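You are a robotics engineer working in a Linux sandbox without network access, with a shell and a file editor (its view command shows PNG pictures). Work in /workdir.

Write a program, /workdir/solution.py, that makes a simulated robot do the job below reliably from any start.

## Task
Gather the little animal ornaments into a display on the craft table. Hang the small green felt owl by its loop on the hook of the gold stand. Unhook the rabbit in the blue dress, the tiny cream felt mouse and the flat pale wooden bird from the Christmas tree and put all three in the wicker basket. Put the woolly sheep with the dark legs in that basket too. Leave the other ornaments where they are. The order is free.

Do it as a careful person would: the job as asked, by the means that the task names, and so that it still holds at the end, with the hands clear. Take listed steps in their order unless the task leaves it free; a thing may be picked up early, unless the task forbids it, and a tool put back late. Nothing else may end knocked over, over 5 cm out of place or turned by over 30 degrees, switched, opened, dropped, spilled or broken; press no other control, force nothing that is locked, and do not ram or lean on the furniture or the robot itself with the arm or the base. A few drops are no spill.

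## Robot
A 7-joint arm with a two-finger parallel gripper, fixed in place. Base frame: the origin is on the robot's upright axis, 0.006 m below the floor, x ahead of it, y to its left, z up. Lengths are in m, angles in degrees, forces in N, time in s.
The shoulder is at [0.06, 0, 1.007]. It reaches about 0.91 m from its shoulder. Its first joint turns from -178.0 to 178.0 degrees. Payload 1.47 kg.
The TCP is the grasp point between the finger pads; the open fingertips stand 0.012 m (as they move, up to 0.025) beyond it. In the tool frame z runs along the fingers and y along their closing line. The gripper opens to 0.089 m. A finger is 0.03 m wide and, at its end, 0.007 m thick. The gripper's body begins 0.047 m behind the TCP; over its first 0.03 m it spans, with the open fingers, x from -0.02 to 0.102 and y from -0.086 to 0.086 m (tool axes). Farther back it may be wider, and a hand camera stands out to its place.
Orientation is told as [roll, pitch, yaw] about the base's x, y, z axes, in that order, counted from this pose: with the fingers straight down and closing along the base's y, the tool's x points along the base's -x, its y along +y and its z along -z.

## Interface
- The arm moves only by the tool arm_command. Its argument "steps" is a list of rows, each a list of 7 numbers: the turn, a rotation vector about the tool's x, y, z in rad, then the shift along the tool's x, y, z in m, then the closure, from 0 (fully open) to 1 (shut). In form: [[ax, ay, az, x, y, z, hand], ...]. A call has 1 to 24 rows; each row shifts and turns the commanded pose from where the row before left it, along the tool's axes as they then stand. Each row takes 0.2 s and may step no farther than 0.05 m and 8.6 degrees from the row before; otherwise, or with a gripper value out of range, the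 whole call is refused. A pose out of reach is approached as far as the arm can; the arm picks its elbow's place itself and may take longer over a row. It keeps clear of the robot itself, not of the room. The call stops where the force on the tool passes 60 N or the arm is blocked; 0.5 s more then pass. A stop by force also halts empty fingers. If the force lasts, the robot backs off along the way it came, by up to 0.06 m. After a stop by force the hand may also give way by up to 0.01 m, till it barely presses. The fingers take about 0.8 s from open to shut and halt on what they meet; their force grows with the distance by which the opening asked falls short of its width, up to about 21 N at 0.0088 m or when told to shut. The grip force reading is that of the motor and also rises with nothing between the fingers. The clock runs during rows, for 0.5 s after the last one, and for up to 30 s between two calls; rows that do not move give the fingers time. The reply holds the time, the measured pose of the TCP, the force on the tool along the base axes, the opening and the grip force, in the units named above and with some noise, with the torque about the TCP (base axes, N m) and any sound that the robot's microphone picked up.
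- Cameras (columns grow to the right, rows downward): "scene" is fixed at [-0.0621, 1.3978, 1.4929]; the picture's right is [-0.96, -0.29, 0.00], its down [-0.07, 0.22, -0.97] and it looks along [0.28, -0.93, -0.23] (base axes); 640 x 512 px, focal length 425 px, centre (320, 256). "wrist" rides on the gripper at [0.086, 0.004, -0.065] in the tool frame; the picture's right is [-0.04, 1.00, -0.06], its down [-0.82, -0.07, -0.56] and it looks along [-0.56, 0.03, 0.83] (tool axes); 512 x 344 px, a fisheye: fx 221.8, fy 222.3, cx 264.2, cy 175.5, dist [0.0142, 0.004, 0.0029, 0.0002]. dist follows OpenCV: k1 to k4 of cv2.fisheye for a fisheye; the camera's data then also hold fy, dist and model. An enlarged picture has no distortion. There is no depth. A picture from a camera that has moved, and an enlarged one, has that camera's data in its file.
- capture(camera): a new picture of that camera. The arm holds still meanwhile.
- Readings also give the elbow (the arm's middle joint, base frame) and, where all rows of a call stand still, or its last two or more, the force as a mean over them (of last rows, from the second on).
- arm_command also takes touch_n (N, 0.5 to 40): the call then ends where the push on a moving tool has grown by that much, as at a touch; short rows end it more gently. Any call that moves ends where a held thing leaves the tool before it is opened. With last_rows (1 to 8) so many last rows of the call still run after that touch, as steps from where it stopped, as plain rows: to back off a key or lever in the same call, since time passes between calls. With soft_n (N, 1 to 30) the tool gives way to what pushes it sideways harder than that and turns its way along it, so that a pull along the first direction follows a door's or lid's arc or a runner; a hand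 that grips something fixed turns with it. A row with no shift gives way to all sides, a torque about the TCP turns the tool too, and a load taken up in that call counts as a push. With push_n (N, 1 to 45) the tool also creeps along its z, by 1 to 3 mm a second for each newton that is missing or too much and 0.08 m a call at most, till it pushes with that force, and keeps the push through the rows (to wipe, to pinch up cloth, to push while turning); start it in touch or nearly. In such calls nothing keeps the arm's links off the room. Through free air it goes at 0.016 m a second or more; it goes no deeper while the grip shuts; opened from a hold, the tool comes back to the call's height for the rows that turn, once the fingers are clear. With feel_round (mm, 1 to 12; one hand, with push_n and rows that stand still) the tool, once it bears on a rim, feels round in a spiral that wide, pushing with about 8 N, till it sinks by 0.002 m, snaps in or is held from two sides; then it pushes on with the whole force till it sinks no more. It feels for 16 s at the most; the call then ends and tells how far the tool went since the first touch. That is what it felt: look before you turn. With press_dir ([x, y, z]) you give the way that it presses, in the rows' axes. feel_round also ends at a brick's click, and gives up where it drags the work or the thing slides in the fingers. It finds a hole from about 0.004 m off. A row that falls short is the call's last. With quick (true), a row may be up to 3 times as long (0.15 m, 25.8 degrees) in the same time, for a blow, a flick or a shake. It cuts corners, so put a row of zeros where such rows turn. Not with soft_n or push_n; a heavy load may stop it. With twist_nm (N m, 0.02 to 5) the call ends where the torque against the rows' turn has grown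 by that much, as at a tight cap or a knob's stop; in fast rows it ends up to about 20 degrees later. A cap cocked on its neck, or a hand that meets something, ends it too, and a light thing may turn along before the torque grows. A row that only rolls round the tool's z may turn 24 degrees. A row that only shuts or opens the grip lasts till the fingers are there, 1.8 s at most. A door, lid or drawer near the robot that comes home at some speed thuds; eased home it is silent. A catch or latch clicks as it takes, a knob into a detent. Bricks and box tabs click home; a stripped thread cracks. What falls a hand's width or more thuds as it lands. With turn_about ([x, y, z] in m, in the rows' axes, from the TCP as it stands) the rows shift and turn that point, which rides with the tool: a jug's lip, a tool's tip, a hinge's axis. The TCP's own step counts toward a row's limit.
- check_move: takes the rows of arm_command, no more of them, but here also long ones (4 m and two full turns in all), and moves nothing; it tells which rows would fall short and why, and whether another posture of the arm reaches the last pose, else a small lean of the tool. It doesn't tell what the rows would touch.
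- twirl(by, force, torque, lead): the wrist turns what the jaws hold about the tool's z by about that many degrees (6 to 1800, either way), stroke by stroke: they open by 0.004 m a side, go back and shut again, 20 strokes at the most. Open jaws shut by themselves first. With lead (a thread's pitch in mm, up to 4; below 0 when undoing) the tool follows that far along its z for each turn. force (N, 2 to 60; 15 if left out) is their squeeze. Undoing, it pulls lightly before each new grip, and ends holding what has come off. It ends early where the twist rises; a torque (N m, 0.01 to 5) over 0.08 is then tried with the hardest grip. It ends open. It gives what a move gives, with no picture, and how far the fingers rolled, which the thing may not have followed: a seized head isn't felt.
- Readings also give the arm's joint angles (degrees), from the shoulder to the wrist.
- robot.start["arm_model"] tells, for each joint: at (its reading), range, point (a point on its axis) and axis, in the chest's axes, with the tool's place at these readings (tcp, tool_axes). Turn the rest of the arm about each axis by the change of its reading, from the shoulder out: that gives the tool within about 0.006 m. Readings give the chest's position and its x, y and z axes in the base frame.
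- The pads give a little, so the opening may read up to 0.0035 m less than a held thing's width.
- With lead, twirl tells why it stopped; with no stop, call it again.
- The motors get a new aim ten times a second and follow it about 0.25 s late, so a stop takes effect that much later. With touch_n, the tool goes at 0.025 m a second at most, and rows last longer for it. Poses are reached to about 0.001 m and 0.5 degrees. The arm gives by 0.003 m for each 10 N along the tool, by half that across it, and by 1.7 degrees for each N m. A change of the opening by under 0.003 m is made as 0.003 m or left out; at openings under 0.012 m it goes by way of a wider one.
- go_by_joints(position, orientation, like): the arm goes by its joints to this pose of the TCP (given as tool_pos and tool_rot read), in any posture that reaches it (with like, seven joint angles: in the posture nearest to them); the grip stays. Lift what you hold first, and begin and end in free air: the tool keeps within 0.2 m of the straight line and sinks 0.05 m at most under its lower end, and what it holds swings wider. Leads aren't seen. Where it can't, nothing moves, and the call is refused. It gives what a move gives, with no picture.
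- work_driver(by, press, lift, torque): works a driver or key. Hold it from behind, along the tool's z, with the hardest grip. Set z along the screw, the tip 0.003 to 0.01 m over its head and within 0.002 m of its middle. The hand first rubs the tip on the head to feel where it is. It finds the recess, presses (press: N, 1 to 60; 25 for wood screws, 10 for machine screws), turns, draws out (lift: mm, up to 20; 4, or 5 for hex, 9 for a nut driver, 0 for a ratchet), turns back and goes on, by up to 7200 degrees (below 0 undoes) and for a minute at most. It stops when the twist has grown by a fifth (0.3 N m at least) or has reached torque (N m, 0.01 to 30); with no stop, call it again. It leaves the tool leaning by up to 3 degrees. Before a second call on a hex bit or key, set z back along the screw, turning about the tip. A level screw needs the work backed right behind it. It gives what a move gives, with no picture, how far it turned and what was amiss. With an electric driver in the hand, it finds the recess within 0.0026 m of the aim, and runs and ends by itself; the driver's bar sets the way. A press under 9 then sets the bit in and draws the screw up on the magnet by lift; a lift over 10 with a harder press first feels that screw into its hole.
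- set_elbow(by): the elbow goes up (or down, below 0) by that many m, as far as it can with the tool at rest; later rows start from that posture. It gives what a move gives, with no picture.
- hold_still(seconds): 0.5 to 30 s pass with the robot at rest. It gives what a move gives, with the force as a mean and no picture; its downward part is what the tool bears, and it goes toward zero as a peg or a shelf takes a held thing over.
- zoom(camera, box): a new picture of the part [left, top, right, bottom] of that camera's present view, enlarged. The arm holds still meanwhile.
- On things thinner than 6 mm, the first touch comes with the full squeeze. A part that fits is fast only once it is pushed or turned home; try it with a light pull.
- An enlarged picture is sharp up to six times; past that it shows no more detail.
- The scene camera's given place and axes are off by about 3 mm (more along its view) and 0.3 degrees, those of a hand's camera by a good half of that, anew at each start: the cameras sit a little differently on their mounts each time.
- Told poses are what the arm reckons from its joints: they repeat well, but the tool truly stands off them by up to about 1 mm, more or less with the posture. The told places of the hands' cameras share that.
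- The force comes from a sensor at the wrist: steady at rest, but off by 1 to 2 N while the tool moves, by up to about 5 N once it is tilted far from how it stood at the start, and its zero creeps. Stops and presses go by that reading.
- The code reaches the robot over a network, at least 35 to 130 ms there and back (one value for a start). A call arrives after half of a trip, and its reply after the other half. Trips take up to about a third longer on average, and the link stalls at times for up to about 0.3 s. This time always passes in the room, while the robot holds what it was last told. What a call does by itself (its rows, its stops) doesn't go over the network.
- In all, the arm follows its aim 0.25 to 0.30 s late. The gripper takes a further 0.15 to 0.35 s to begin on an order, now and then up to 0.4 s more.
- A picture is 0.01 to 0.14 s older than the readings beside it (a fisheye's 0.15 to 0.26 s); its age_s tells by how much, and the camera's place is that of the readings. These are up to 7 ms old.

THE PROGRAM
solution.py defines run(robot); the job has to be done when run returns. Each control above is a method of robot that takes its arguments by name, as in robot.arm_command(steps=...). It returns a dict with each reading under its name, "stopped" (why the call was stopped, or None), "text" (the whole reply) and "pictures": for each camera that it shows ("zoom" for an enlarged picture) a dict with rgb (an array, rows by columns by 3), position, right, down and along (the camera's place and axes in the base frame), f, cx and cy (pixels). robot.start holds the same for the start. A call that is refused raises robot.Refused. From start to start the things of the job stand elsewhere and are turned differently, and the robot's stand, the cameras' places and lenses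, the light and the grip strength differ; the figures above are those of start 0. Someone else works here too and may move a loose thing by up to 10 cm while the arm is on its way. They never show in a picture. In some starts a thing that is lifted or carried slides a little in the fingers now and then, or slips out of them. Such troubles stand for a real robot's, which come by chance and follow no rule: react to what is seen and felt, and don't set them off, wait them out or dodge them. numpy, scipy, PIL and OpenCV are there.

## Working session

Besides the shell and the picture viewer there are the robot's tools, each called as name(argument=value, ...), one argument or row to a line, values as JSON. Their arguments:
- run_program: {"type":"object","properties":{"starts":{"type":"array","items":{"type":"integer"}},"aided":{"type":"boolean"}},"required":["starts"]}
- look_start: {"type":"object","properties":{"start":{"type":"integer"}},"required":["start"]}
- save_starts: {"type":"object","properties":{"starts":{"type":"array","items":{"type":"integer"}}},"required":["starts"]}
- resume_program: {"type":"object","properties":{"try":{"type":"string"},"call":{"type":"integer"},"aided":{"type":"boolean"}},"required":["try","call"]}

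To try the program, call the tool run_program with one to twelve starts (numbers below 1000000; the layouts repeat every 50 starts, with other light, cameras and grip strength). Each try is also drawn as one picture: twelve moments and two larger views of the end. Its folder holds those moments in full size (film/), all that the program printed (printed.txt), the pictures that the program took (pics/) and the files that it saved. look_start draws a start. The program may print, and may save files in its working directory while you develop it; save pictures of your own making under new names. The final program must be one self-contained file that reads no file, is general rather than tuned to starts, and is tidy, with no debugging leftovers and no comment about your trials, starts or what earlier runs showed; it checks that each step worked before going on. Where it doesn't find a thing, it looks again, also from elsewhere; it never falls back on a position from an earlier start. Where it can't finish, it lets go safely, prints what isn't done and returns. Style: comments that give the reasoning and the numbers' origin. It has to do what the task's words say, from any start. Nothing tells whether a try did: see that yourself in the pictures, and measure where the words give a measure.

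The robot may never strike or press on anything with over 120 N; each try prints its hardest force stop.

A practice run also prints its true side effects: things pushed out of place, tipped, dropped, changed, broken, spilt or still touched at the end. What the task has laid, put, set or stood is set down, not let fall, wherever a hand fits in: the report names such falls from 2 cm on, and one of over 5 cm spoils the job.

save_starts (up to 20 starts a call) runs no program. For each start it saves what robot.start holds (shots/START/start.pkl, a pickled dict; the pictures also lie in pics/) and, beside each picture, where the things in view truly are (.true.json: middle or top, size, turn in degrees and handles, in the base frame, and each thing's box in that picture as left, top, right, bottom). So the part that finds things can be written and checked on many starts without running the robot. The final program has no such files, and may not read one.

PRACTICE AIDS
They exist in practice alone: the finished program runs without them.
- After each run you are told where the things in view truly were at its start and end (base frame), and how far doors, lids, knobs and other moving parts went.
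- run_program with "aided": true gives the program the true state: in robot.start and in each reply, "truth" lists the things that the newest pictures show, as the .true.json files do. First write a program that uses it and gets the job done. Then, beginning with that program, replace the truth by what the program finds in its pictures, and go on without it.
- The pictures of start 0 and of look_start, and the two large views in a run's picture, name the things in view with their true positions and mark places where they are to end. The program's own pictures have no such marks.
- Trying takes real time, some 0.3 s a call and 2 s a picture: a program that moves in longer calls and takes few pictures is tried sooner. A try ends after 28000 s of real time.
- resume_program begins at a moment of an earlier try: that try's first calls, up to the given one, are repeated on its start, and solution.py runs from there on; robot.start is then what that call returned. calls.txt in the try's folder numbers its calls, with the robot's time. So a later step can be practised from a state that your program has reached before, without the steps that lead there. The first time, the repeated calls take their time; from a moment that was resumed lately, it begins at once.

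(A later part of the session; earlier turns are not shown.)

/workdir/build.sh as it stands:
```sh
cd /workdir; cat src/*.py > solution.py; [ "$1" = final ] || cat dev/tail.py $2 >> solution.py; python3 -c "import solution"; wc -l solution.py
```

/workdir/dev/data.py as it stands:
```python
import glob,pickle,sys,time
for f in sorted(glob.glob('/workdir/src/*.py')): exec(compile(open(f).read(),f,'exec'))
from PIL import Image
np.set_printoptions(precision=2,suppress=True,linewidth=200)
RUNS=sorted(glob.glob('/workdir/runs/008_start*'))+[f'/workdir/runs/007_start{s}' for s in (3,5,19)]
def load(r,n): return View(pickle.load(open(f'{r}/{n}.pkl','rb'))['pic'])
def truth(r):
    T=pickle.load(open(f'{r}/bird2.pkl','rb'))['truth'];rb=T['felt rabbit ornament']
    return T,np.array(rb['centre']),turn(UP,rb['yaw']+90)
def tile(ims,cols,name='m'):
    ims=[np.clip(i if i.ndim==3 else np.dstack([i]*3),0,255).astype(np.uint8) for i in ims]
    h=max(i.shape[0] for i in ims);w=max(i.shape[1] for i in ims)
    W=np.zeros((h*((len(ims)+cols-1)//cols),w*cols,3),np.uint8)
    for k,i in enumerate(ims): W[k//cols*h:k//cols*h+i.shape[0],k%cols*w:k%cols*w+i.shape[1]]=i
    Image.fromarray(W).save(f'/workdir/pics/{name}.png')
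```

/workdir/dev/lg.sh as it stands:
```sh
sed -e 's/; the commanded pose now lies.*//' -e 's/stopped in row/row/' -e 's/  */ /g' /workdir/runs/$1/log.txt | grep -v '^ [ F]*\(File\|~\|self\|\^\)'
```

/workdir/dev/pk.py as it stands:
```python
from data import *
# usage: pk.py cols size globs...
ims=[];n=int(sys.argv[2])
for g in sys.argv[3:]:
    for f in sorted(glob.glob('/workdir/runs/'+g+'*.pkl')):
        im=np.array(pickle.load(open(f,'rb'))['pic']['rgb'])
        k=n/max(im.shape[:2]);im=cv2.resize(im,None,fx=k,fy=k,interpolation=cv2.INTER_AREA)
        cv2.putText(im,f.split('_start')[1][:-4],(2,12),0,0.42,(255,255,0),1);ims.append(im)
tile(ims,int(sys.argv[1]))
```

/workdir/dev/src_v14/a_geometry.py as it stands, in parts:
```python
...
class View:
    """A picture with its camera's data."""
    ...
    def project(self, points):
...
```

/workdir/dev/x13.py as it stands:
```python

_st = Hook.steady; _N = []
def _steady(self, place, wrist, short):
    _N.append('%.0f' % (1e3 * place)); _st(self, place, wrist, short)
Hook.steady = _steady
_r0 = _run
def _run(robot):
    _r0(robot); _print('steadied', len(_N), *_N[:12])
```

run_program(
  starts=[40,41,42,43,44,45,46,47,48,49],
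)

```text
start 40: the program ran to its end; ended at 459 s after 267 calls; force stops 0; side effects: none; picture: runs/114_start40/film.png
truly, at the start (base frame, m): felt owl ornament middle [0.366, 0.484, 0.776], turned 49.0 degrees; display stand hook top [0.447, 0.646, 1.064], turned -120.0 degrees; wooden bird ornament middle [0.535, -0.048, 1.393], turned -42.0 degrees; wicker basket middle [0.136, 0.573, 0.811], turned 135.0 degrees; felt rabbit ornament middle [0.598, -0.106, 1.592], turned -42.0 degrees; felt mouse ornament middle [0.57, -0.028, 1.52], turned -41.0 degrees; felt sheep ornament middle [0.305, 0.371, 0.775], turned 51.0 degrees; large lace bow middle [0.452, -0.156, 1.129], turned -42.0 degrees; large ribbon bow middle [0.48, -0.233, 1.241], turned -42.0 degrees; pink paper honeycomb drop middle [0.517, -0.223, 1.066], turned -42.0 degrees; teal paper honeycomb ball middle [0.685, 0.182, 1.305], turned -42.0 degrees; knitted skate ornament middle [0.546, -0.277, 1.327], turned -42.0 degrees; large bead garland middle [0.672, -0.233, 1.225]
truly, at the end (base frame, m): felt owl ornament middle [0.44, 0.65, 1.025], turned 173.0 degrees; display stand hook top [0.447, 0.646, 1.064], turned -120.0 degrees; wooden bird ornament middle [0.163, 0.488, 0.778], turned 135.0 degrees; wicker basket middle [0.136, 0.573, 0.811], turned 135.0 degrees; felt rabbit ornament middle [0.131, 0.58, 0.792], turned -149.0 degrees; felt mouse ornament middle [0.145, 0.606, 0.783], turned 128.0 degrees; felt sheep ornament middle [0.171, 0.582, 0.783], turned 132.0 degrees
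truly, parts that move: green fold-out ornament cover turns from 0 (shut) to 355 (open) degrees: -0 at the start, -0 to -0 on the way, -0 at the end
All five animals are in their places.

start 41: the program ran to its end; ended at 639 s after 364 calls; force stops 0; side effects: none; picture: runs/114_start41/film.png
truly, at the start (base frame, m): felt owl ornament middle [0.414, 0.467, 0.771], turned 50.0 degrees; display stand hook top [0.528, 0.629, 1.06], turned -117.0 degrees; wicker basket middle [0.087, 0.658, 0.807], turned 103.0 degrees; felt rabbit ornament middle [0.638, -0.122, 1.587], turned -43.0 degrees; felt sheep ornament middle [0.348, 0.356, 0.77], turned 54.0 degrees; large lace bow middle [0.49, -0.169, 1.124], turned -43.0 degrees; large ribbon bow middle [0.517, -0.247, 1.236], turned -43.0 degrees; pink paper honeycomb drop middle [0.554, -0.238, 1.061], turned -43.0 degrees; teal paper honeycomb ball middle [0.73, 0.164, 1.3], turned -43.0 degrees; knitted skate ornament middle [0.583, -0.293, 1.323], turned -43.0 degrees
truly, at the end (base frame, m): felt owl ornament middle [0.519, 0.631, 1.02], turned 6.0 degrees; display stand hook top [0.527, 0.628, 1.06], turned -116.0 degrees; wooden bird ornament middle [0.14, 0.584, 0.774], turned 107.0 degrees; wicker basket middle [0.087, 0.659, 0.807], turned 103.0 degrees; felt rabbit ornament middle [0.093, 0.659, 0.788], turned 14.0 degrees; felt mouse ornament middle [0.066, 0.642, 0.778], turned -95.0 degrees; felt sheep ornament middle [0.117, 0.67, 0.778], turned 104.0 degrees
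truly, parts that move: green fold-out ornament cover turns from 0 (shut) to 355 (open) degrees: -0 at the start, -0 to -0 on the way, -0 at the end; brown fold-out ornament cover turns from 0 (shut) to 355 (open) degrees: 354.8 at the start, 354.8 to 354.8 on the way, 354.8 at the end; right table drawer slides from 0 (shut) to 320 (open) mm: 0 at the start, 0 to 0 on the way, 0 at the end
The owl: it slipped from the fingers.
The owl: it slipped from the fingers.
All five animals are in their places.

start 42: the program ran to its end; ended at 457 s after 268 calls; force stops 0; side effects: none; picture: runs/114_start42/film.png
truly, at the start (base frame, m): felt owl ornament middle [0.349, 0.423, 0.781], turned 50.0 degrees; display stand hook top [0.479, 0.609, 1.07], turned -144.0 degrees; wooden bird ornament middle [0.53, -0.103, 1.399], turned -41.0 degrees; wicker basket middle [0.095, 0.55, 0.818], turned -35.0 degrees; felt rabbit ornament middle [0.593, -0.159, 1.598], turned -41.0 degrees; felt mouse ornament middle [0.564, -0.083, 1.526], turned -40.0 degrees; felt sheep ornament middle [0.292, 0.312, 0.781], turned 52.0 degrees; large lace bow middle [0.448, -0.212, 1.135], turned -41.0 degrees; large ribbon bow middle [0.477, -0.289, 1.247], turned -41.0 degrees; teal paper honeycomb ball middle [0.675, 0.13, 1.311], turned -41.0 degrees; pink paper honeycomb drop middle [0.514, -0.278, 1.072], turned -41.0 degrees; knitted skate ornament middle [0.545, -0.332, 1.333], turned -41.0 degrees
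truly, at the end (base frame, m): felt owl ornament middle [0.472, 0.618, 1.031], turned 159.0 degrees; display stand hook top [0.479, 0.609, 1.07], turned -144.0 degrees; wooden bird ornament middle [0.043, 0.571, 0.784], turned 67.0 degrees; wicker basket middle [0.095, 0.55, 0.818], turned -35.0 degrees; felt rabbit ornament middle [0.112, 0.531, 0.808], turned 45.0 degrees; felt mouse ornament middle [0.163, 0.548, 0.785], turned 135.0 degrees; felt sheep ornament middle [0.115, 0.536, 0.788], turned -9.0 degrees
truly, parts that move: green fold-out ornament cover turns from 0 (shut) to 355 (open) degrees: -0 at the start, -0 to -0 on the way, -0 at the end; brown fold-out ornament cover turns from 0 (shut) to 355 (open) degrees: 354.8 at the start, 354.8 to 354.8 on the way, 354.8 at the end
All five animals are in their places.

start 43: the program ran to its end; ended at 463 s after 266 calls; force stops 0; side effects: none; picture: runs/114_start43/film.png
truly, at the start (base frame, m): felt owl ornament middle [0.371, 0.419, 0.77], turned 49.0 degrees; display stand hook top [0.48, 0.624, 1.059], turned -140.0 degrees; wicker basket middle [0.116, 0.54, 0.805], turned 56.0 degrees; felt rabbit ornament middle [0.607, -0.167, 1.586], turned -41.0 degrees; felt mouse ornament middle [0.579, -0.09, 1.514], turned -41.0 degrees; felt sheep ornament middle [0.314, 0.31, 0.769], turned 51.0 degrees; large lace bow middle [0.461, -0.217, 1.123], turned -41.0 degrees; large ribbon bow middle [0.489, -0.295, 1.236], turned -41.0 degrees; teal paper honeycomb ball middle [0.693, 0.121, 1.299], turned -41.0 degrees; pink paper honeycomb drop middle [0.526, -0.285, 1.06], turned -41.0 degrees; knitted skate ornament middle [0.556, -0.339, 1.322], turned -41.0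 degrees
truly, at the end (base frame, m): felt owl ornament middle [0.474, 0.631, 1.02], turned 164.0 degrees; display stand hook top [0.479, 0.624, 1.059], turned -140.0 degrees; wooden bird ornament middle [0.044, 0.501, 0.772], turned 33.0 degrees; wicker basket middle [0.116, 0.54, 0.805], turned 56.0 degrees; felt rabbit ornament middle [0.109, 0.55, 0.792], turned 136.0 degrees; felt mouse ornament middle [0.07, 0.531, 0.778], turned 44.0 degrees; felt sheep ornament middle [0.136, 0.554, 0.777], turned 50.0 degrees
truly, parts that move: green fold-out ornament cover turns from 0 (shut) to 355 (open) degrees: -0 at the start, -0 to -0 on the way, -0 at the end; right table drawer slides from 0 (shut) to 320 (open) mm: 0 at the start, 0 to 0 on the way, 0 at the end
All five animals are in their places.

start 44: the program ran to its end; ended at 492 s after 277 calls; force stops 0; side effects: none; picture: runs/114_start44/film.png
truly, at the start (base frame, m): felt owl ornament middle [0.455, 0.342, 0.779], turned 44.0 degrees; display stand hook top [0.569, 0.526, 1.068], turned -124.0 degrees; wooden bird ornament middle [0.559, -0.204, 1.397], turned -49.0 degrees; wicker basket middle [0.227, 0.454, 0.813], turned -57.0 degrees; felt rabbit ornament middle [0.613, -0.269, 1.596], turned -49.0 degrees; felt mouse ornament middle [0.595, -0.189, 1.523], turned -49.0 degrees; felt sheep ornament middle [0.383, 0.241, 0.778], turned 44.0 degrees; large lace bow middle [0.461, -0.3, 1.132], turned -49.0 degrees; large ribbon bow middle [0.479, -0.381, 1.245], turned -49.0 degrees; teal paper honeycomb ball middle [0.736, 0.005, 1.308], turned -49.0 degrees; pink paper honeycomb drop middle [0.517, -0.376, 1.069], turned -49.0 degrees
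truly, at the end (base frame, m): felt owl ornament middle [0.561, 0.531, 1.029], turned 174.0 degrees; display stand hook top [0.569, 0.526, 1.068], turned -124.0 degrees; wooden bird ornament middle [0.26, 0.358, 0.781], turned 142.0 degrees; wicker basket middle [0.227, 0.454, 0.813], turned -57.0 degrees; felt rabbit ornament middle [0.219, 0.475, 0.801], turned -119.0 degrees; felt mouse ornament middle [0.214, 0.428, 0.786], turned -80.0 degrees; felt sheep ornament middle [0.256, 0.472, 0.786], turned 123.0 degrees
truly, parts that move: green fold-out ornament cover turns from 0 (shut) to 355 (open) degrees: -0 at the start, -0 to -0 on the way, -0 at the end; brown fold-out ornament cover turns from 0 (shut) to 355 (open) degrees: 354.8 at the start, 354.8 to 354.8 on the way, 354.8 at the end
All five animals are in their places.

start 45: the program ran to its end; ended at 453 s after 268 calls; force stops 0; side effects: none; picture: runs/114_start45/film.png
truly, at the start (base frame, m): felt owl ornament middle [0.547, 0.041, 0.773], turned 1.0 degrees; display stand hook top [0.759, 0.059, 1.062], turned 162.0 degrees; wooden bird ornament middle [0.265, -0.437, 1.391], turned -90.0 degrees; wicker basket middle [0.489, 0.293, 0.806], turned -71.0 degrees; felt rabbit ornament middle [0.262, -0.522, 1.59], turned -90.0 degrees; felt mouse ornament middle [0.302, -0.45, 1.518], turned -90.0 degrees; felt sheep ornament middle [0.428, 0.013, 0.772], turned 3.0 degrees
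truly, at the end (base frame, m): felt owl ornament middle [0.762, 0.07, 1.023], turned 108.0 degrees; display stand hook top [0.759, 0.059, 1.062], turned 162.0 degrees; wooden bird ornament middle [0.441, 0.354, 0.776], turned -49.0 degrees; wicker basket middle [0.49, 0.294, 0.806], turned -71.0 degrees; felt rabbit ornament middle [0.489, 0.282, 0.805], turned 27.0 degrees; felt mouse ornament middle [0.482, 0.326, 0.78], turned 72.0 degrees; felt sheep ornament middle [0.501, 0.286, 0.78], turned -71.0 degrees
truly, parts that move: green fold-out ornament cover turns from 0 (shut) to 355 (open) degrees: -0 at the start, -0 to -0 on the way, -0 at the end; brown fold-out ornament cover turns from 0 (shut) to 355 (open) degrees: 354.8 at the start, 354.8 to 354.8 on the way, 354.8 at the end
All five animals are in their places.

start 46: the program ran to its end; ended at 472 s after 266 calls; force stops 0; side effects: none; picture: runs/114_start46/film.png
truly, at the start (base frame, m): felt owl ornament middle [0.401, 0.431, 0.77], turned 49.0 degrees; display stand hook top [0.506, 0.591, 1.059], turned -123.0 degrees; wicker basket middle [0.102, 0.6, 0.803], turned -59.0 degrees; felt rabbit ornament middle [0.637, -0.156, 1.587], turned -41.0 degrees; felt mouse ornament middle [0.609, -0.079, 1.514], turned -41.0 degrees; felt sheep ornament middle [0.343, 0.321, 0.769], turned 51.0 degrees; large lace bow middle [0.49, -0.206, 1.123], turned -41.0 degrees; large ribbon bow middle [0.518, -0.284, 1.236], turned -41.0 degrees; teal paper honeycomb ball middle [0.723, 0.132, 1.299], turned -41.0 degrees; pink paper honeycomb drop middle [0.555, -0.274, 1.06], turned -41.0 degrees; knitted skate ornament middle [0.585, -0.328, 1.322], turned -41.0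 degrees
truly, at the end (base frame, m): felt owl ornament middle [0.499, 0.597, 1.02], turned 177.0 degrees; display stand hook top [0.507, 0.592, 1.059], turned -123.0 degrees; wooden bird ornament middle [0.139, 0.526, 0.774], turned -131.0 degrees; wicker basket middle [0.102, 0.601, 0.803], turned -59.0 degrees; felt rabbit ornament middle [0.094, 0.614, 0.802], turned -118.0 degrees; felt mouse ornament middle [0.158, 0.546, 0.777], turned -78.0 degrees; felt sheep ornament middle [0.109, 0.617, 0.777], turned -56.0 degrees
truly, parts that move: green fold-out ornament cover turns from 0 (shut) to 355 (open) degrees: -0 at the start, -0 to -0 on the way, -0 at the end; right table drawer slides from 0 (shut) to 320 (open) mm: 0 at the start, 0 to 0 on the way, 0 at the end; brown fold-out ornament cover turns from 0 (shut) to 355 (open) degrees: 354.8 at the start, 354.8 to 354.8 on the way, 354.8 at the end
All five animals are in their places.

start 47: the program ran to its end; ended at 830 s after 477 calls; force stops 0; side effects: display stand was pushed out of place; picture: runs/114_start47/film.png
truly, at the start (base frame, m): felt owl ornament middle [0.41, -0.061, 0.772], turned -4.0 degrees; display stand hook top [0.606, -0.03, 1.061], turned 178.0 degrees; wicker basket middle [0.338, 0.292, 0.806], turned 93.0 degrees; felt rabbit ornament middle [0.082, -0.601, 1.589], turned -95.0 degrees; felt mouse ornament middle [0.127, -0.532, 1.517], turned -94.0 degrees; felt sheep ornament middle [0.288, -0.081, 0.771], turned -2.0 degrees
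truly, at the end (base frame, m): felt owl ornament middle [0.41, -0.061, 0.772], turned -4.0 degrees; display stand hook top [0.548, -0.042, 1.061], turned -147.0 degrees; wooden bird ornament middle [0.091, -0.516, 1.39], turned -95.0 degrees; wicker basket middle [0.338, 0.292, 0.806], turned 93.0 degrees; felt rabbit ornament middle [0.082, -0.601, 1.589], turned -95.0 degrees; felt mouse ornament middle [0.307, 0.349, 0.775], turned -96.0 degrees; felt sheep ornament middle [0.379, 0.284, 0.779], turned 112.0 degrees
truly, parts that move: right table drawer slides from 0 (shut) to 320 (open) mm: 0 at the start, 0 to 0 on the way, 0 at the end; green fold-out ornament cover turns from 0 (shut) to 355 (open) degrees: -0 at the start, -0 to -0 on the way, -0 at the end; brown fold-out ornament cover turns from 0 (shut) to 355 (open) degrees: 354.8 at the start, 354.8 to 354.8 on the way, 354.8 at the end
The bird: stopped in row 2: the arm was blocked (arm near the robot's body); the commanded pose is now the measured one.
The bird: the bird was not seen on the table.
The bird: the bird was not seen on the table.
The bird: stopped in row 14: the arm was blocked (arm near the robot's body); the commanded pose is now the measured one.
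The bird: the bird was not seen on the table.
The bird: stopped in row 1: the arm was blocked (arm near the robot's body); the commanded pose is now the measured one.
Stopped: the arm keeps meeting things that were not seen.
Not done: the bird, the rabbit, the owl.

start 48: the program ran to its end; ended at 468 s after 267 calls; force stops 0; side effects: none; picture: runs/114_start48/film.png
truly, at the start (base frame, m): felt owl ornament middle [0.386, 0.44, 0.781], turned 54.0 degrees; display stand hook top [0.49, 0.601, 1.07], turned -132.0 degrees; wicker basket middle [0.073, 0.584, 0.816], turned -57.0 degrees; felt rabbit ornament middle [0.642, -0.136, 1.598], turned -39.0 degrees; felt mouse ornament middle [0.611, -0.06, 1.525], turned -39.0 degrees; felt sheep ornament middle [0.332, 0.329, 0.78], turned 53.0 degrees; large lace bow middle [0.498, -0.192, 1.134], turned -39.0 degrees; large ribbon bow middle [0.529, -0.268, 1.247], turned -39.0 degrees; pink paper honeycomb drop middle [0.566, -0.257, 1.072], turned -39.0 degrees; teal paper honeycomb ball middle [0.718, 0.154, 1.311], turned -39.0 degrees; knitted skate ornament middle [0.597, -0.31, 1.333], turned -39.0 degrees
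truly, at the end (base frame, m): felt owl ornament middle [0.482, 0.609, 1.031], turned 170.0 degrees; display stand hook top [0.49, 0.601, 1.07], turned -132.0 degrees; wooden bird ornament middle [0.102, 0.491, 0.783], turned 142.0 degrees; wicker basket middle [0.073, 0.584, 0.816], turned -57.0 degrees; felt rabbit ornament middle [0.073, 0.609, 0.807], turned -171.0 degrees; felt mouse ornament middle [0.134, 0.557, 0.784], turned 112.0 degrees; felt sheep ornament middle [0.066, 0.6, 0.788], turned -43.0 degrees
truly, parts that move: green fold-out ornament cover turns from 0 (shut) to 355 (open) degrees: -0 at the start, -0 to -0 on the way, -0 at the end
All five animals are in their places.

start 49: the program ran to its end; ended at 487 s after 271 calls; force stops 0; side effects: none; picture: runs/114_start49/film.png
truly, at the start (base frame, m): felt owl ornament middle [0.622, 0.079, 0.768], turned 10.0 degrees; display stand hook top [0.797, 0.161, 1.056], turned -164.0 degrees; wicker basket middle [0.526, 0.344, 0.801], turned 92.0 degrees; felt rabbit ornament middle [0.406, -0.514, 1.584], turned -83.0 degrees; felt mouse ornament middle [0.437, -0.438, 1.512], turned -83.0 degrees; felt sheep ornament middle [0.507, 0.037, 0.767], turned 11.0 degrees; large lace bow middle [0.264, -0.454, 1.121], turned -83.0 degrees
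truly, at the end (base frame, m): felt owl ornament middle [0.794, 0.172, 1.017], turned 138.0 degrees; display stand hook top [0.797, 0.161, 1.056], turned -164.0 degrees; wooden bird ornament middle [0.542, 0.445, 0.77], turned -68.0 degrees; wicker basket middle [0.527, 0.344, 0.801], turned 92.0 degrees; felt rabbit ornament middle [0.522, 0.334, 0.783], turned -22.0 degrees; felt mouse ornament middle [0.487, 0.344, 0.771], turned -98.0 degrees; felt sheep ornament middle [0.563, 0.344, 0.774], turned 80.0 degrees
truly, parts that move: green fold-out ornament cover turns from 0 (shut) to 355 (open) degrees: -0 at the start, -0 to -0 on the way, -0 at the end; brown fold-out ornament cover turns from 0 (shut) to 355 (open) degrees: 354.8 at the start, 354.8 to 354.8 on the way, 354.8 at the end
All five animals are in their places.
```

View /workdir/runs/114_start47/film.png

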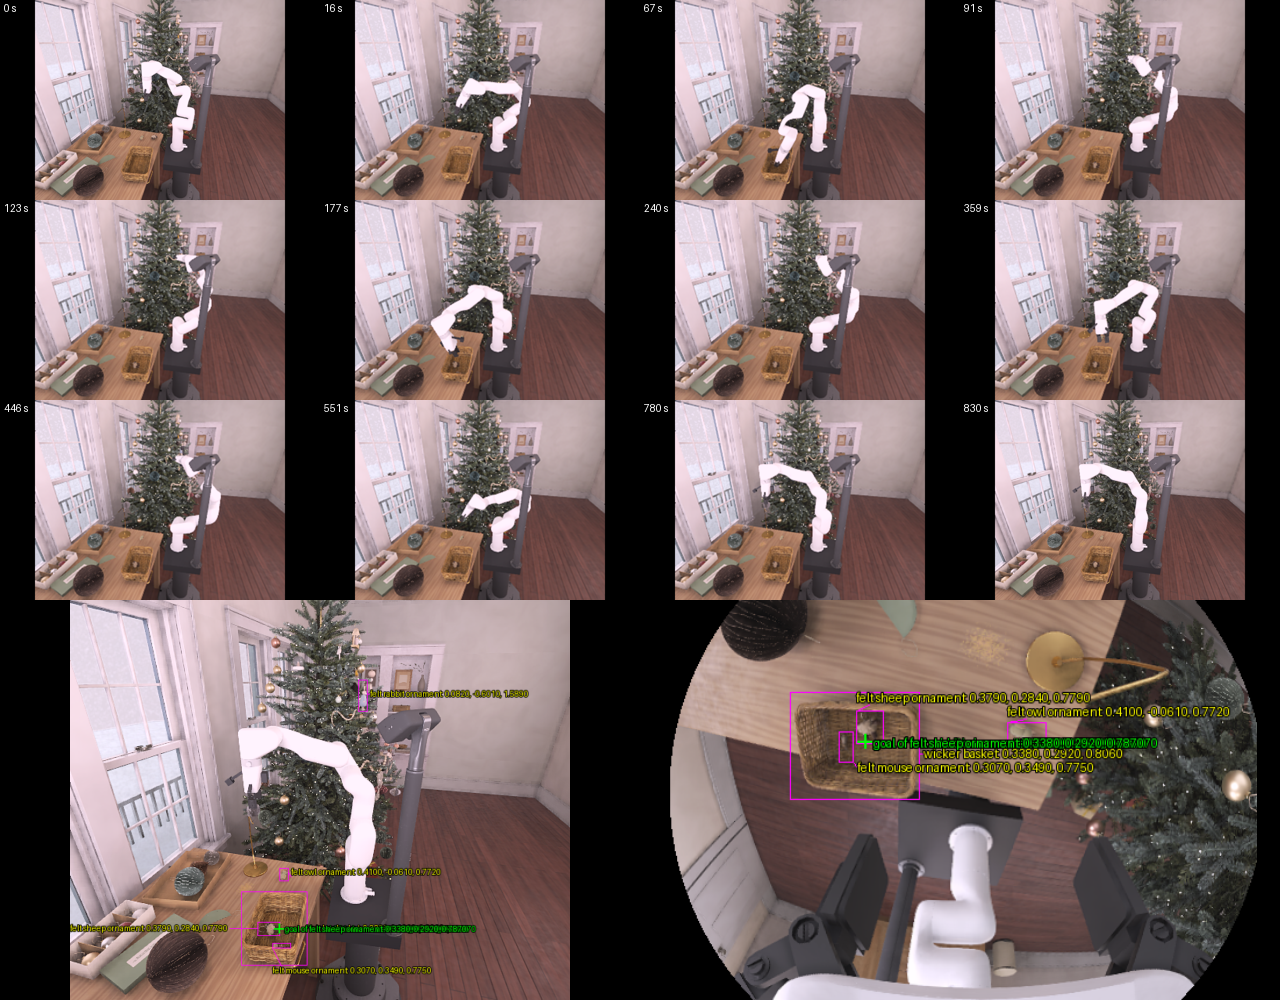

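```bash
cd /workdir; sh build.sh dev dev/x13.py
```

```text
1754 solution.py
```

run_program(
  starts=[47,97],
)

```text
start 47: the program ran to its end; ended at 884 s after 516 calls; force stops 0; side effects: display stand was pushed out of place; picture: runs/115_start47/film.png
truly, at the start (base frame, m): felt owl ornament middle [0.41, -0.061, 0.772], turned -4.0 degrees; display stand hook top [0.606, -0.03, 1.061], turned 178.0 degrees; wicker basket middle [0.338, 0.292, 0.806], turned 93.0 degrees; felt rabbit ornament middle [0.082, -0.601, 1.589], turned -95.0 degrees; felt mouse ornament middle [0.127, -0.532, 1.517], turned -94.0 degrees; felt sheep ornament middle [0.288, -0.081, 0.771], turned -2.0 degrees
truly, at the end (base frame, m): felt owl ornament middle [0.594, 0.0, 1.022], turned 78.0 degrees; display stand hook top [0.596, 0.002, 1.061], turned 144.0 degrees; wooden bird ornament middle [0.307, 0.371, 0.775], turned -82.0 degrees; wicker basket middle [0.34, 0.293, 0.806], turned 93.0 degrees; felt rabbit ornament middle [0.353, 0.291, 0.795], turned 176.0 degrees; felt mouse ornament middle [0.314, 0.339, 0.779], turned -110.0 degrees; felt sheep ornament middle [0.379, 0.278, 0.779], turned 101.0 degrees
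truly, parts that move: right table drawer slides from 0 (shut) to 320 (open) mm: 0 at the start, 0 to 0 on the way, 0 at the end; green fold-out ornament cover turns from 0 (shut) to 355 (open) degrees: -0 at the start, -0 to -0 on the way, -0 at the end; brown fold-out ornament cover turns from 0 (shut) to 355 (open) degrees: 354.8 at the start, 354.8 to 354.8 on the way, 354.8 at the end
The sheep: the arm fell short of a pose.
The sheep: the arm fell short of a pose.
The sheep: the arm fell short of a pose.
The sheep: the arm fell short of a pose.
The sheep: the arm fell short of a pose.
The bird: stopped in row 15: the arm was blocked (arm near the robot's body); the commanded pose is now the measured one.
The bird: the bird was not seen on the table.
All five animals are in their places.
steadied 0

start 97: the program ran to its end; ended at 506 s after 285 calls; force stops 0; side effects: none; picture: runs/115_start97/film.png
truly, at the start (base frame, m): felt owl ornament middle [0.409, -0.061, 0.772], turned -3.0 degrees; display stand hook top [0.606, -0.03, 1.061], turned 178.0 degrees; wooden bird ornament middle [0.091, -0.516, 1.39], turned -95.0 degrees; wicker basket middle [0.338, 0.292, 0.806], turned 93.0 degrees; felt rabbit ornament middle [0.082, -0.601, 1.589], turned -95.0 degrees; felt mouse ornament middle [0.127, -0.532, 1.517], turned -94.0 degrees; felt sheep ornament middle [0.289, -0.08, 0.771], turned -1.0 degrees
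truly, at the end (base frame, m): felt owl ornament middle [0.604, -0.023, 1.022], turned 121.0 degrees; display stand hook top [0.605, -0.03, 1.061], turned 179.0 degrees; wooden bird ornament middle [0.358, 0.388, 0.774], turned -68.0 degrees; wicker basket middle [0.338, 0.292, 0.806], turned 93.0 degrees; felt rabbit ornament middle [0.333, 0.268, 0.795], turned 19.0 degrees; felt mouse ornament middle [0.312, 0.275, 0.779], turned -118.0 degrees; felt sheep ornament middle [0.372, 0.284, 0.779], turned 85.0 degrees
truly, parts that move: green fold-out ornament cover turns from 0 (shut) to 355 (open) degrees: -0 at the start, -0 to -0 on the way, -0 at the end; brown fold-out ornament cover turns from 0 (shut) to 355 (open) degrees: 354.8 at the start, 354.8 to 354.8 on the way, 354.8 at the end
All five animals are in their places.
steadied 0
```

```bash
cd /workdir; sh dev/lg.sh 115_start47 | grep -v "FIT\|draw:\|take:\|lay_in" | cut -c1-250 | awk '/PRINT/{print prev2; print prev1; print; n=1; next} n>0{print; n--} {prev2=prev1; prev1=$0}' | head -50; echo; grep -h "leant" runs/115_start*/log.txt | sed 's/  */ /g' | cut -c1-250
```

```text
21 look_at_animal:1304 t35 [0.259 0.007 0.912] [ -6 -90 18 181 15 72 11] [0.5 0.4 0.2] 0.0887 0.1
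23 look_at_animal:1304 t36 [ 0.258 -0.003 0.913] [-13 -93 21 181 21 74 3] [0.5 0. 0. ] 0.0887 0.0 out of reach, approached as far as the arm can: row 1 (row 1: the arm would meet the robot's body; short by 0.027 m and 0.0 degrees)
PRINT The sheep: the arm fell short of a pose.
24 to_table:1244 t38 [0.474 0.067 1.22 ] [-14 -4 21 79 2 105 -1] [0.4 0.4 0. ] 0.0887 0.1
38 look_at_animal:1304 t61 [0.257 0.007 0.914] [ -4 -91 16 181 13 72 13] [0.9 0.8 0.3] 0.0887 0.1
40 look_at_animal:1304 t62 [ 0.256 -0.005 0.914] [-13 -94 21 181 20 75 3] [0.4 0.4 0.4] 0.0887 0.1 out of reach, approached as far as the arm can: row 1 (row 1: the arm would meet the robot's body; short by 0.025 m and 0.0 degrees)
PRINT The sheep: the arm fell short of a pose.
41 to_table:1244 t64 [0.475 0.067 1.22 ] [-13 -4 21 79 2 105 -1] [0.4 0.5 0. ] 0.0887 0.1
55 look_at_animal:1304 t88 [0.257 0.008 0.914] [ -3 -91 17 181 12 72 14] [ 0.1 -0.3 0.7] 0.0887 0.0
57 look_at_animal:1304 t88 [ 0.256 -0.006 0.914] [-13 -94 21 181 20 74 3] [0.4 0.1 0.5] 0.0887 0.1 out of reach, approached as far as the arm can: row 1 (row 1: the arm would meet the robot's body; short by 0.024 m and 0.0 degrees)
PRINT The sheep: the arm fell short of a pose.
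58 to_table:1244 t91 [0.476 0.066 1.22 ] [-13 -4 21 78 2 105 -1] [-0.2 -0.2 0.4] 0.0887 0.0
72 look_at_animal:1304 t113 [0.258 0.007 0.912] [ -7 -92 20 181 17 73 10] [ 0.4 -0.2 0.6] 0.0887 0.1
74 look_at_animal:1304 t114 [ 0.257 -0. 0.912] [-12 -93 22 181 21 74 4] [0.3 0. 0.4] 0.0887 0.0 out of reach, approached as far as the arm can: row 1 (row 1: the arm would meet the robot's body; short by 0.03 m and 0.0 degrees)
PRINT The sheep: the arm fell short of a pose.
75 to_table:1244 t117 [0.473 0.068 1.221] [-14 -4 21 79 2 105 -1] [0. 0.1 0.5] 0.0887 0.0
89 look_at_animal:1304 t140 [0.257 0.008 0.914] [ -3 -90 16 181 12 72 14] [0.4 0.2 0.8] 0.0887 0.1
91 look_at_animal:1304 t141 [ 0.255 -0.005 0.914] [-14 -94 21 181 20 75 2] [0.4 0.4 0.7] 0.0887 0.1 out of reach, approached as far as the arm can: row 1 (row 1: the arm would meet the robot's body; short by 0.023 m and 0.0 degrees)
PRINT The sheep: the arm fell short of a pose.
92 to_table:1244 t143 [0.475 0.07 1.22 ] [-13 -4 21 78 1 105 -1] [0.2 0. 1.3] 0.0887 0.0
215 face_tree:1233 t357 [ 0.078 -0.31 1.51 ] [-20 -63 -12 114 -78 61 46] [0.1 0.4 0.7] 0.0884 0.1
216 look_at_hanging:1537 t362 [ 0.091 -0.353 1.411] [-22 -69 -18 132 -90 56 59] [ 0.2 -0.1 0.8] 0.0884 0.2 stops so far: 1 row 15: the arm was blocked (arm near the robot's body); the commanded pose is now the measured one
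PRINT The bird: row 15: the arm was blocked (arm near the robot's body); the commanded pose is now the measured one.
217 to_table:1237 t365 [ 0.078 -0.309 1.511] [-20 -63 -12 114 -79 62 46] [ 0.5 -0.3 0.5] 0.0884 0.1 stops so far: 1
314 look_at_animal:1304 t534 [0.682 0.292 0.981] [ 21 22 5 98 -10 28 13] [ 0.1 -0.5 1.5] 0.0884 0.0 stops so far: 1
316 look_at_animal:1304 t536 [0.717 0.192 0.979] [ 8 22 9 100 -1 26 -4] [-0.1 -0.1 0.5] 0.0884 0.0 stops so far: 1
PRINT The bird: the bird was not seen on the table.
318 to_table:1244 t540 [0.476 0.067 1.22 ] [ 3 -3 6 78 0 105 -1] [0.1 0. 0.8] 0.0884 0.1 stops so far: 1
515 to_table:1244 t883 [0.473 0.069 1.221] [ 2 -4 7 79 0 105 0] [-0.5 0.3 0.7] 0.0547 0.1 stops so far: 1
516 untwist:855 t884 [0.475 0.068 1.22 ] [ 2 -4 7 79 0 105 0] [-0.8 0.2 0.2] 0.0547 0.1 stops so far: 1
PRINT All five animals are in their places.
```

```bash
cd /workdir; sh dev/lg.sh 115_start97 | grep "survey_tree\|face_tree\|look_at_hang\|unhook:15[67]\|Hanging\|unflip\|approach\|pick_up:14[23]\|look_at_stand" | cut -c1-150 | head -80
```

```text
25 pick_up:1429 t40 [ 0.296 -0.069 0.899] [ 20 -51 -35 163 -29 66 101] [ 0.1 -0.2 0. ] 0.078 0.1
27 pick_up:1435 t43 [ 0.295 -0.07 0.829] [ 19 -41 -43 170 -36 49 101] [ 0.1 -0.2 0.1] 0.078 0.1
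28 pick_up:1437 t46 [ 0.295 -0.068 0.775] [ 22 -25 -51 172 -40 30 101] [ 0.1 -0.1 0.2] 0.078 0.1 row 13: TOUCH
50 face_tree:1233 t89 [ 0.162 -0.292 1.51 ] [-19 -61 -12 115 -67 50 42] [ 2.1 1.4 -1.2] 0.0888 0.2
52 face_tree:1233 t90 [ 0.157 -0.294 1.51 ] [-20 -60 -12 115 -68 50 43] [ 2. 1.3 -1.2] 0.0888 0.1
54 face_tree:1233 t91 [ 0.158 -0.294 1.51 ] [-20 -60 -12 115 -68 50 42] [ 2. 1.5 -1.2] 0.0888 0.0
56 survey_tree:1523 t92 [ 0.153 -0.274 1.52 ] [-19 -57 -6 109 -69 63 45] [ 1.6 1.7 -1.5] 0.0888 0.0
58 survey_tree:1523 t93 [ 0.099 -0.294 1.48 ] [-14 -73 -14 120 -70 55 37] [ 1.9 1.4 -1.1] 0.0888 0.1
60 survey_tree:1523 t94 [ 0.042 -0.313 1.531] [ -5 -69 -17 100 -58 64 17] [ 1.6 1.1 -0.7] 0.0888 0.1
62 survey_tree:1523 t96 [-0.006 -0.33 1.489] [ 1 -84 -20 107 -58 61 9] [ 1.3 1.2 -0.5] 0.0888 0.1
 FIT Hanging mouse/4 kind=mouse knot=[ 0.122 -0.53 1.517] plate_yaw=206.89 loop_yaw=120.56 body=0.73 loop=0.47
 FIT Hanging mouse/4 kind=mouse knot=[ 0.07 -0.598 1.633] plate_yaw=48.0 loop_yaw=156.21 body=0.45 loop=0.16
64 face_tree:1233 t98 [ 0.096 -0.308 1.511] [-20 -62 -12 114 -75 59 45] [ 2. 1.5 -1.5] 0.0888 0.0
65 look_at_hanging:1537 t105 [ 0.142 -0.417 1.431] [-20 -53 -25 121 -94 49 65] [ 2. 1.6 -1.8] 0.0888 0.0
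67 look_at_hanging:1537 t109 [ 0.082 -0.426 1.492] [-12 -58 -30 109 -82 45 42] [ 2. 1.5 -1.4] 0.0888 0.0
69 look_at_hanging:1537 t113 [ 0.023 -0.431 1.432] [-10 -75 -36 118 -79 40 28] [ 1.9 1.4 -1.3] 0.0888 0.0
 FIT Hanging kind=mouse knot=[ 0.126 -0.527 1.518] plate_yaw=254.15 loop_yaw=121.83 body=0.73 loop=0.72
71 unhook:1573 t114 [ 0.074 -0.443 1.494] [ 5 -69 -35 103 -68 44 16] [ 1.7 1.3 -0.8] 0.0451 0.0
72 unhook:1575 t116 [ 0.074 -0.443 1.493] [ 5 -69 -35 103 -68 44 16] [ 1.8 1.2 -0.9] 0.0451 0.0
73 unhook:1577 t120 [ 0.124 -0.52 1.493] [ 16 -61 -46 93 -72 38 17] [ 1.7 1.1 -0.7] 0.0451 0.0
92 face_tree:1233 t141 [ 0.071 -0.31 1.509] [-20 -63 -11 114 -80 64 46] [ 1.9 1.7 -1.9] 0.0124 22.1
 FIT Hanging bird/4 kind=bird knot=[ 0.005 -0.75 1.479] plate_yaw=303.34 loop_yaw=135.46 body=0.71 loop=0.03
 FIT Hanging bird/4 kind=bird knot=[ 0.213 -0.576 1.587] plate_yaw=338.56 loop_yaw=138.53 body=0.57 loop=0.54
116 face_tree:1233 t197 [ 0.037 -0.308 1.51 ] [-19 -65 -11 114 -84 69 47] [ 2.3 1.6 -2.1] 0.0888 0.0
117 look_at_hanging:1537 t205 [ 0.037 -0.487 1.448] [ -11 -54 -37 110 -102 52 59] [ 2.1 1.7 -2.1] 0.0888 0.0
118 look_at_hanging:1537 t207 [ 0.038 -0.522 1.436] [ -7 -52 -43 108 -106 50 61] [ 2. 1.7 -2. ] 0.0888 0.0 row 6: TOUCH
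119 look_at_hanging:1538 t212 [ 0.038 -0.308 1.51 ] [-20 -64 -11 114 -84 68 47] [ 2. 1.6 -2.1] 0.0888 0.1
120 face_tree:1233 t213 [ 0.163 -0.292 1.51 ] [ -7 -62 -12 114 -76 59 45] [ 1.8 1.4 -1.2] 0.0888 0.1
122 face_tree:1233 t214 [ 0.16 -0.293 1.511] [ -7 -62 -12 114 -76 59 45] [ 1.8 1.2 -1.4] 0.0888 0.1
124 face_tree:1233 t215 [ 0.161 -0.294 1.51 ] [ -8 -62 -12 114 -76 59 46] [ 2. 1.4 -1.3] 0.0888 0.1
126 survey_tree:1523 t216 [ 0.151 -0.275 1.479] [-13 -63 -6 118 -76 67 51] [ 1.9 1.3 -1.9] 0.0888 0.0
128 survey_tree:1523 t217 [ 0.095 -0.294 1.44 ] [ -8 -81 -14 129 -78 59 41] [ 2. 1.6 -1.6] 0.0888 0.0
130 survey_tree:1523 t218 [ 0.038 -0.314 1.49 ] [ 0 -77 -15 108 -66 67 21] [ 1.5 1. -0.8] 0.0888 0.0
132 survey_tree:1523 t219 [-0.009 -0.329 1.449] [ 4 -92 -18 115 -65 63 12] [ 1.8 0.9 -1.1] 0.0888 0.1
 FIT Hanging bird/4 kind=bird knot=[ 0.093 -0.522 1.385] plate_yaw=163.13 loop_yaw=128.77 body=0.68 loop=0.54
 FIT Hanging bird/4 kind=bird knot=[ 0.216 -0.581 1.587] plate_yaw=256.72 loop_yaw=95.89 body=0.58 loop=0.49
134 face_tree:1233 t230 [ 0.08 -0.309 1.51 ] [-15 -64 -11 113 -82 66 46] [ 2.3 1.6 -1.9] 0.0888 0.0
135 look_at_hanging:1537 t238 [ 0.11 -0.391 1.342] [ -18 -71 -26 140 -103 57 70] [ 2.1 1.7 -1.9] 0.0888 0.1
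136 look_at_hanging:1537 t241 [ 0.118 -0.41 1.3 ] [ -18 -70 -30 144 -111 56 77] [ 2.1 1.8 -2. ] 0.0888 0.1
138 look_at_hanging:1537 t245 [ 0.06 -0.415 1.359] [ -16 -77 -34 134 -101 46 55] [ 2.2 1.7 -1.8] 0.0888 0.0
140 look_at_hanging:1537 t249 [-0.001 -0.418 1.3 ] [-19 -94 -45 140 -96 37 34] [ 1.9 1.2 -1.8] 0.0888 0.0
 FIT Hanging kind=bird knot=[ 0.094 -0.517 1.388] plate_yaw=162.72 loop_yaw=129.08 body=0.78 loop=0.89
142 unhook:1573 t251 [ 0.066 -0.423 1.373] [-11 -79 -37 130 -93 42 43] [ 2.1 1.4 -1.4] 0.0548 0.0
143 unhook:1575 t252 [ 0.066 -0.423 1.373] [-11 -79 -37 130 -93 42 43] [ 2.1 1.4 -1.4] 0.0548 0.0
144 unhook:1577 t258 [ 0.093 -0.509 1.375] [ 1 -70 -47 118 -103 37 48] [ 2. 1.4 -1.6] 0.0548 0.0
163 face_tree:1233 t278 [ 0.043 -0.309 1.509] [-19 -64 -11 114 -83 68 47] [ 2.5 2. -2.1] 0.0048 20.3
 FIT Hanging rabbit/4 kind=rabbit knot=[ 0.077 -0.609 1.638] plate_yaw=119.43 loop_yaw=170.79 body=0.6 loop=0.33
 FIT Hanging rabbit/4 kind=rabbit knot=[-0.052 -0.632 1.419] plate_yaw=62.24 loop_yaw=117.53 body=0.44 loop=0.06
189 face_tree:1233 t335 [ 0.067 -0.308 1.509] [-19 -64 -11 114 -81 64 47] [ 1.5 1.2 -2. ] 0.0888 0.1
190 look_at_hanging:1537 t344 [ 0.102 -0.484 1.548] [ -7 -37 -36 89 -86 51 49] [ 2.2 1.6 -2.2] 0.0888 0.0
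191 look_at_hanging:1537 t345 [ 0.106 -0.499 1.551] [ -5 -34 -40 86 -85 50 49] [ 1.9 1.4 -2.5] 0.0888 0.0
193 look_at_hanging:1537 t349 [ 0.047 -0.501 1.612] [ 10 -37 -46 68 -74 50 26] [ 2.2 1.3 -1.8] 0.0888 0.1
195 look_at_hanging:1537 t354 [-0.015 -0.501 1.553] [ 6 -56 -41 82 -73 46 17] [ 2.1 1.3 -1.5] 0.0888 0.1
 FIT Hanging kind=rabbit knot=[ 0.076 -0.595 1.635] plate_yaw=303.9 loop_yaw=167.39 body=0.67 loop=0.62
197 unhook:1573 t355 [ 0.011 -0.521 1.604] [ 32 -66 -36 68 -59 40 -12] [ 2.2 1.1 -0.9] 0.0548 0.0
198 unhook:1575 t356 [ 0.011 -0.521 1.604] [ 32 -66 -36 68 -60 40 -12] [ 2.2 1.2 -1. ] 0.0548 0.1
199 unhook:1577 t361 [ 0.07 -0.589 1.603] [ 47 -61 -44 55 -60 36 -16] [ 2.2 1.3 -1. ] 0.0548 0.1
218 face_tree:1233 t382 [ 0.018 -0.307 1.51 ] [-19 -65 -10 114 -86 72 47] [ 2. 1.8 -2.3] 0.0115 22.1
237 look_at_stand:1354 t420 [ 0.399 -0.085 1.115] [-14 -62 -4 160 13 34 -22] [ 0.1 -0.4 0.6] 0.0888 0.1
239 look_at_stand:1354 t422 [0.409 0.005 1.166] [-16 -63 16 151 9 41 6] [ 0.4 -0.4 0.4] 0.0888 0.0
241 look_at_stand:1354 t424 [0.42 0.093 1.115] [ -8 -56 29 151 -9 40 45] [ 0.4 -0.4 0.5] 0.0888 0.0
248 pick_up:1429 t434 [ 0.413 -0.042 0.904] [-22 -18 15 145 6 52 87] [-0.1 -0.2 -0.2] 0.058 0.2
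250 pick_up:1435 t438 [ 0.413 -0.041 0.833] [-22 -9 16 151 4 38 87] [ 0. -0.1 -0.2] 0.0576 0.0
251 pick_up:1437 t441 [ 0.414 -0.043 0.781] [-23 1 16 152 0 26 90] [-0.6 -0.1 0.9] 0.0576 0.0 row 13: TOUCH
257 approach:1083 t451 [0.395 0. 0.919] [ 0 -31 0 157 0 44 1] [ 0.1 -0.4 -0.2] 0.0175 21.8
258 raise_elbow:834 t452 [0.395 0.001 0.919] [ 0 -31 0 157 0 44 1] [ 0. -0.4 -0.2] 0.0175 21.9 out of reach, approached as far as the arm can: row 1
259 approach:1086 t456 [0.446 0.001 1.027] [ 39 -70 -57 172 -155 32 107] [0.7 0.1 0.8] 0.0175 21.9
260 approach:1088 t457 [0.516 0.026 1.037] [ 62 -58 -61 161 -154 45 113] [0.8 0.1 0.4] 0.0175 21.7
261 approach:1090 t462 [0.595 0.027 1.027] [ 80 -48 -75 146 -160 46 120] [0.8 0. 0.5] 0.0175 21.7
```

```bash
cd /workdir; sh dev/lg.sh 115_start47 | awk '$1==217{p=1} $1==345{p=0} p' | grep "look_at_animal\|Hanging\|foot/4\|TOUCH" | cut -c1-130; ls runs/115_start47 | grep survey_tree | tr '\n' ' '; cd dev; python3 pk.py 4 330 '115_start47/*survey_tree*' >/dev/null; python3 - <<'E'
from data import *
ims=[]
for f in sorted(glob.glob('/workdir/runs/115_start47/*survey_tree*')):
    d=pickle.load(open(f,'rb'));v=View(d['pic'])
    if v.fisheye is not None: continue
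    im=np.uint8(v.rgb).copy()
    for p in ([0.091,-0.516,1.375],[0.127,-0.532,1.5],[0.082,-0.601,1.57]):
        cv2.circle(im,tuple(int(x) for x in v.project(np.array(p))),30,(255,0,0),2)
    im=cv2.resize(im,(320,320),interpolation=cv2.INTER_AREA);cv2.putText(im,f.split('/')[-1][:3],(2,12),0,.45,(255,255,0),1);ims.append(im)
tile(ims[:16],4)
E
```

```text
 FIT Hanging bird/4 kind=bird knot=[ 0.209 -0.565 1.587] plate_yaw=333.88 loop_yaw=89.91 body=0.6 loop=0.42
 FIT Hanging bird/4 kind=bird knot=[ 0.222 -0.582 1.584] plate_yaw=-7.31 loop_yaw=129.67 body=0.5 loop=0.3
 FIT Hanging kind=bird knot=[ 0.213 -0.57 1.586] plate_yaw=96.17 loop_yaw=120.88 body=0.56 loop=0.81
 FIT Hanging bird/4 kind=bird knot=[ 0.206 -0.556 1.584] plate_yaw=240.08 loop_yaw=139.63 body=0.68 loop=0.25
 FIT Hanging bird/4 kind=bird knot=[ 0.088 -0.516 1.387] plate_yaw=163.31 loop_yaw=128.73 body=0.56 loop=0.47
 FIT Hanging kind=bird knot=[ 0.212 -0.569 1.586] plate_yaw=97.94 loop_yaw=124.62 body=0.57 loop=0.78
 FIT Lying foot/4 likeness=0.86 middle=[ 0.6 -0.072 0.784] yaw=303.29 origin=[ 0.6 -0.072 0.784]
 FIT Lying foot/4 likeness=0.48 middle=[0.382 0.206 0.785] yaw=98.1 origin=[0.382 0.206 0.785]
283 look_at_animal:1304 t484 [0.676 0.305 0.979] [ 47 24 -23 98 11 28 -1] [-0.5 0.8 0.3] 0.0884 0.2 stops so far: 1
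285 look_at_animal:1304 t486 [0.714 0.204 0.978] [ 34 23 -18 99 19 28 -17] [-0.2 -0.2 1.2] 0.0884 0.0 stops so far: 1
287 look_at_animal:1304 t491 [ 0.244 -0.088 0.913] [ -5 -86 -13 180 -25 72 41] [ 0.1 -0.1 1. ] 0.0884 0.0 stops so far: 1
289 look_at_animal:1304 t492 [ 0.169 -0.167 0.912] [ -25 -102 -36 179 -42 86 17] [0.6 0.3 0.7] 0.0884 0.1 stops so far: 1
291 look_at_animal:1304 t498 [0.65 0.164 0.953] [ 138 -24 -118 112 -41 34 31] [0.3 0.2 0.7] 0.0884 0.0 stops so far: 1
292 look_at_animal:1304 t500 [0.663 0.315 0.959] [ 164 -36 -124 94 -50 42 36] [ 0.2 -0.4 0.4] 0.0884 0.1 stops so far: 1
294 look_at_animal:1304 t501 [0.705 0.215 0.961] [ 151 -38 -122 96 -46 39 23] [0.2 0.1 0.7] 0.0884 0.2 stops so far: 1
 FIT Lying foot/4 likeness=0.85 middle=[ 0.57 -0.035 0.776] yaw=20.52 origin=[ 0.57 -0.035 0.776]
 FIT Lying foot/4 likeness=0.8 middle=[ 0.564 -0.03 0.771] yaw=190.53 origin=[ 0.564 -0.03 0.771]
306 look_at_animal:1304 t524 [0.39 0.032 0.981] [ 1 -54 9 168 0 35 13] [-0.1 0.2 0.4] 0.0884 0.1 stops so far: 1
308 look_at_animal:1304 t525 [ 0.378 -0.078 0.98 ] [ -7 -56 -10 169 -5 35 -7] [ 0.1 -0.5 0.9] 0.0884 0.1 stops so far: 1
310 look_at_animal:1304 t528 [0.391 0.016 0.98 ] [ -2 -54 9 168 0 34 14] [ 0.3 -0.3 0.8] 0.0884 0.1 stops so far: 1
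312 look_at_animal:1304 t530 [ 0.375 -0.093 0.98 ] [-10 -56 -10 169 -6 35 -6] [-0.1 0.4 0.7] 0.0884 0.1 stops so far: 1
314 look_at_animal:1304 t534 [0.682 0.292 0.981] [ 21 22 5 98 -10 28 13] [ 0.1 -0.5 1.5] 0.0884 0.0 stops so far: 1
316 look_at_animal:1304 t536 [0.717 0.192 0.979] [ 8 22 9 100 -1 26 -4] [-0.1 -0.1 0.5] 0.0884 0.0 stops so far: 1
 FIT Hanging bird/4 kind=bird knot=[ 0.088 -0.515 1.389] plate_yaw=163.62 loop_yaw=128.17 body=0.66 loop=0.58
 FIT Hanging bird/4 kind=bird knot=[ 0.211 -0.571 1.587] plate_yaw=81.36 loop_yaw=118.16 body=0.57 loop=0.71
 FIT Hanging kind=bird knot=[ 0.091 -0.515 1.388] plate_yaw=163.0 loop_yaw=127.74 body=0.75 loop=0.91
136_survey_tree_w.pkl 138_survey_tree_w.pkl 140_survey_tree_w.pkl 142_survey_tree_w.pkl 144_survey_tree_w.pkl 146_survey_tree_w.pkl 148_survey_tree_w.pkl 202_survey_tree_w.pkl 204_survey_tree_w.pkl 206_survey_tree_w.pkl 208_survey_tree_w.pkl 210_survey_tree_w.pkl 212_survey_tree_w.pkl 214_survey_tree_w.pkl 226_survey_tree_w.pkl 228_survey_tree_w.pkl 230_survey_tree_w.pkl 232_survey_tree_w.pkl 234_survey_tree_w.pkl 236_survey_tree_w.pkl 238_survey_tree_w.pkl 247_survey_tree_w.pkl 249_survey_tree_w.pkl 251_survey_tree_w.pkl 253_survey_tree_w.pkl 255_survey_tree_w.pkl 257_survey_tree_w.pkl 259_survey_tree_w.pkl 324_survey_tree_w.pkl 326_survey_tree_w.pkl 328_survey_tree_w.pkl 330_survey_tree_w.pkl 332_survey_tree_w.pkl 334_survey_tree_w.pkl 336_survey_tree_w.pkl 
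```

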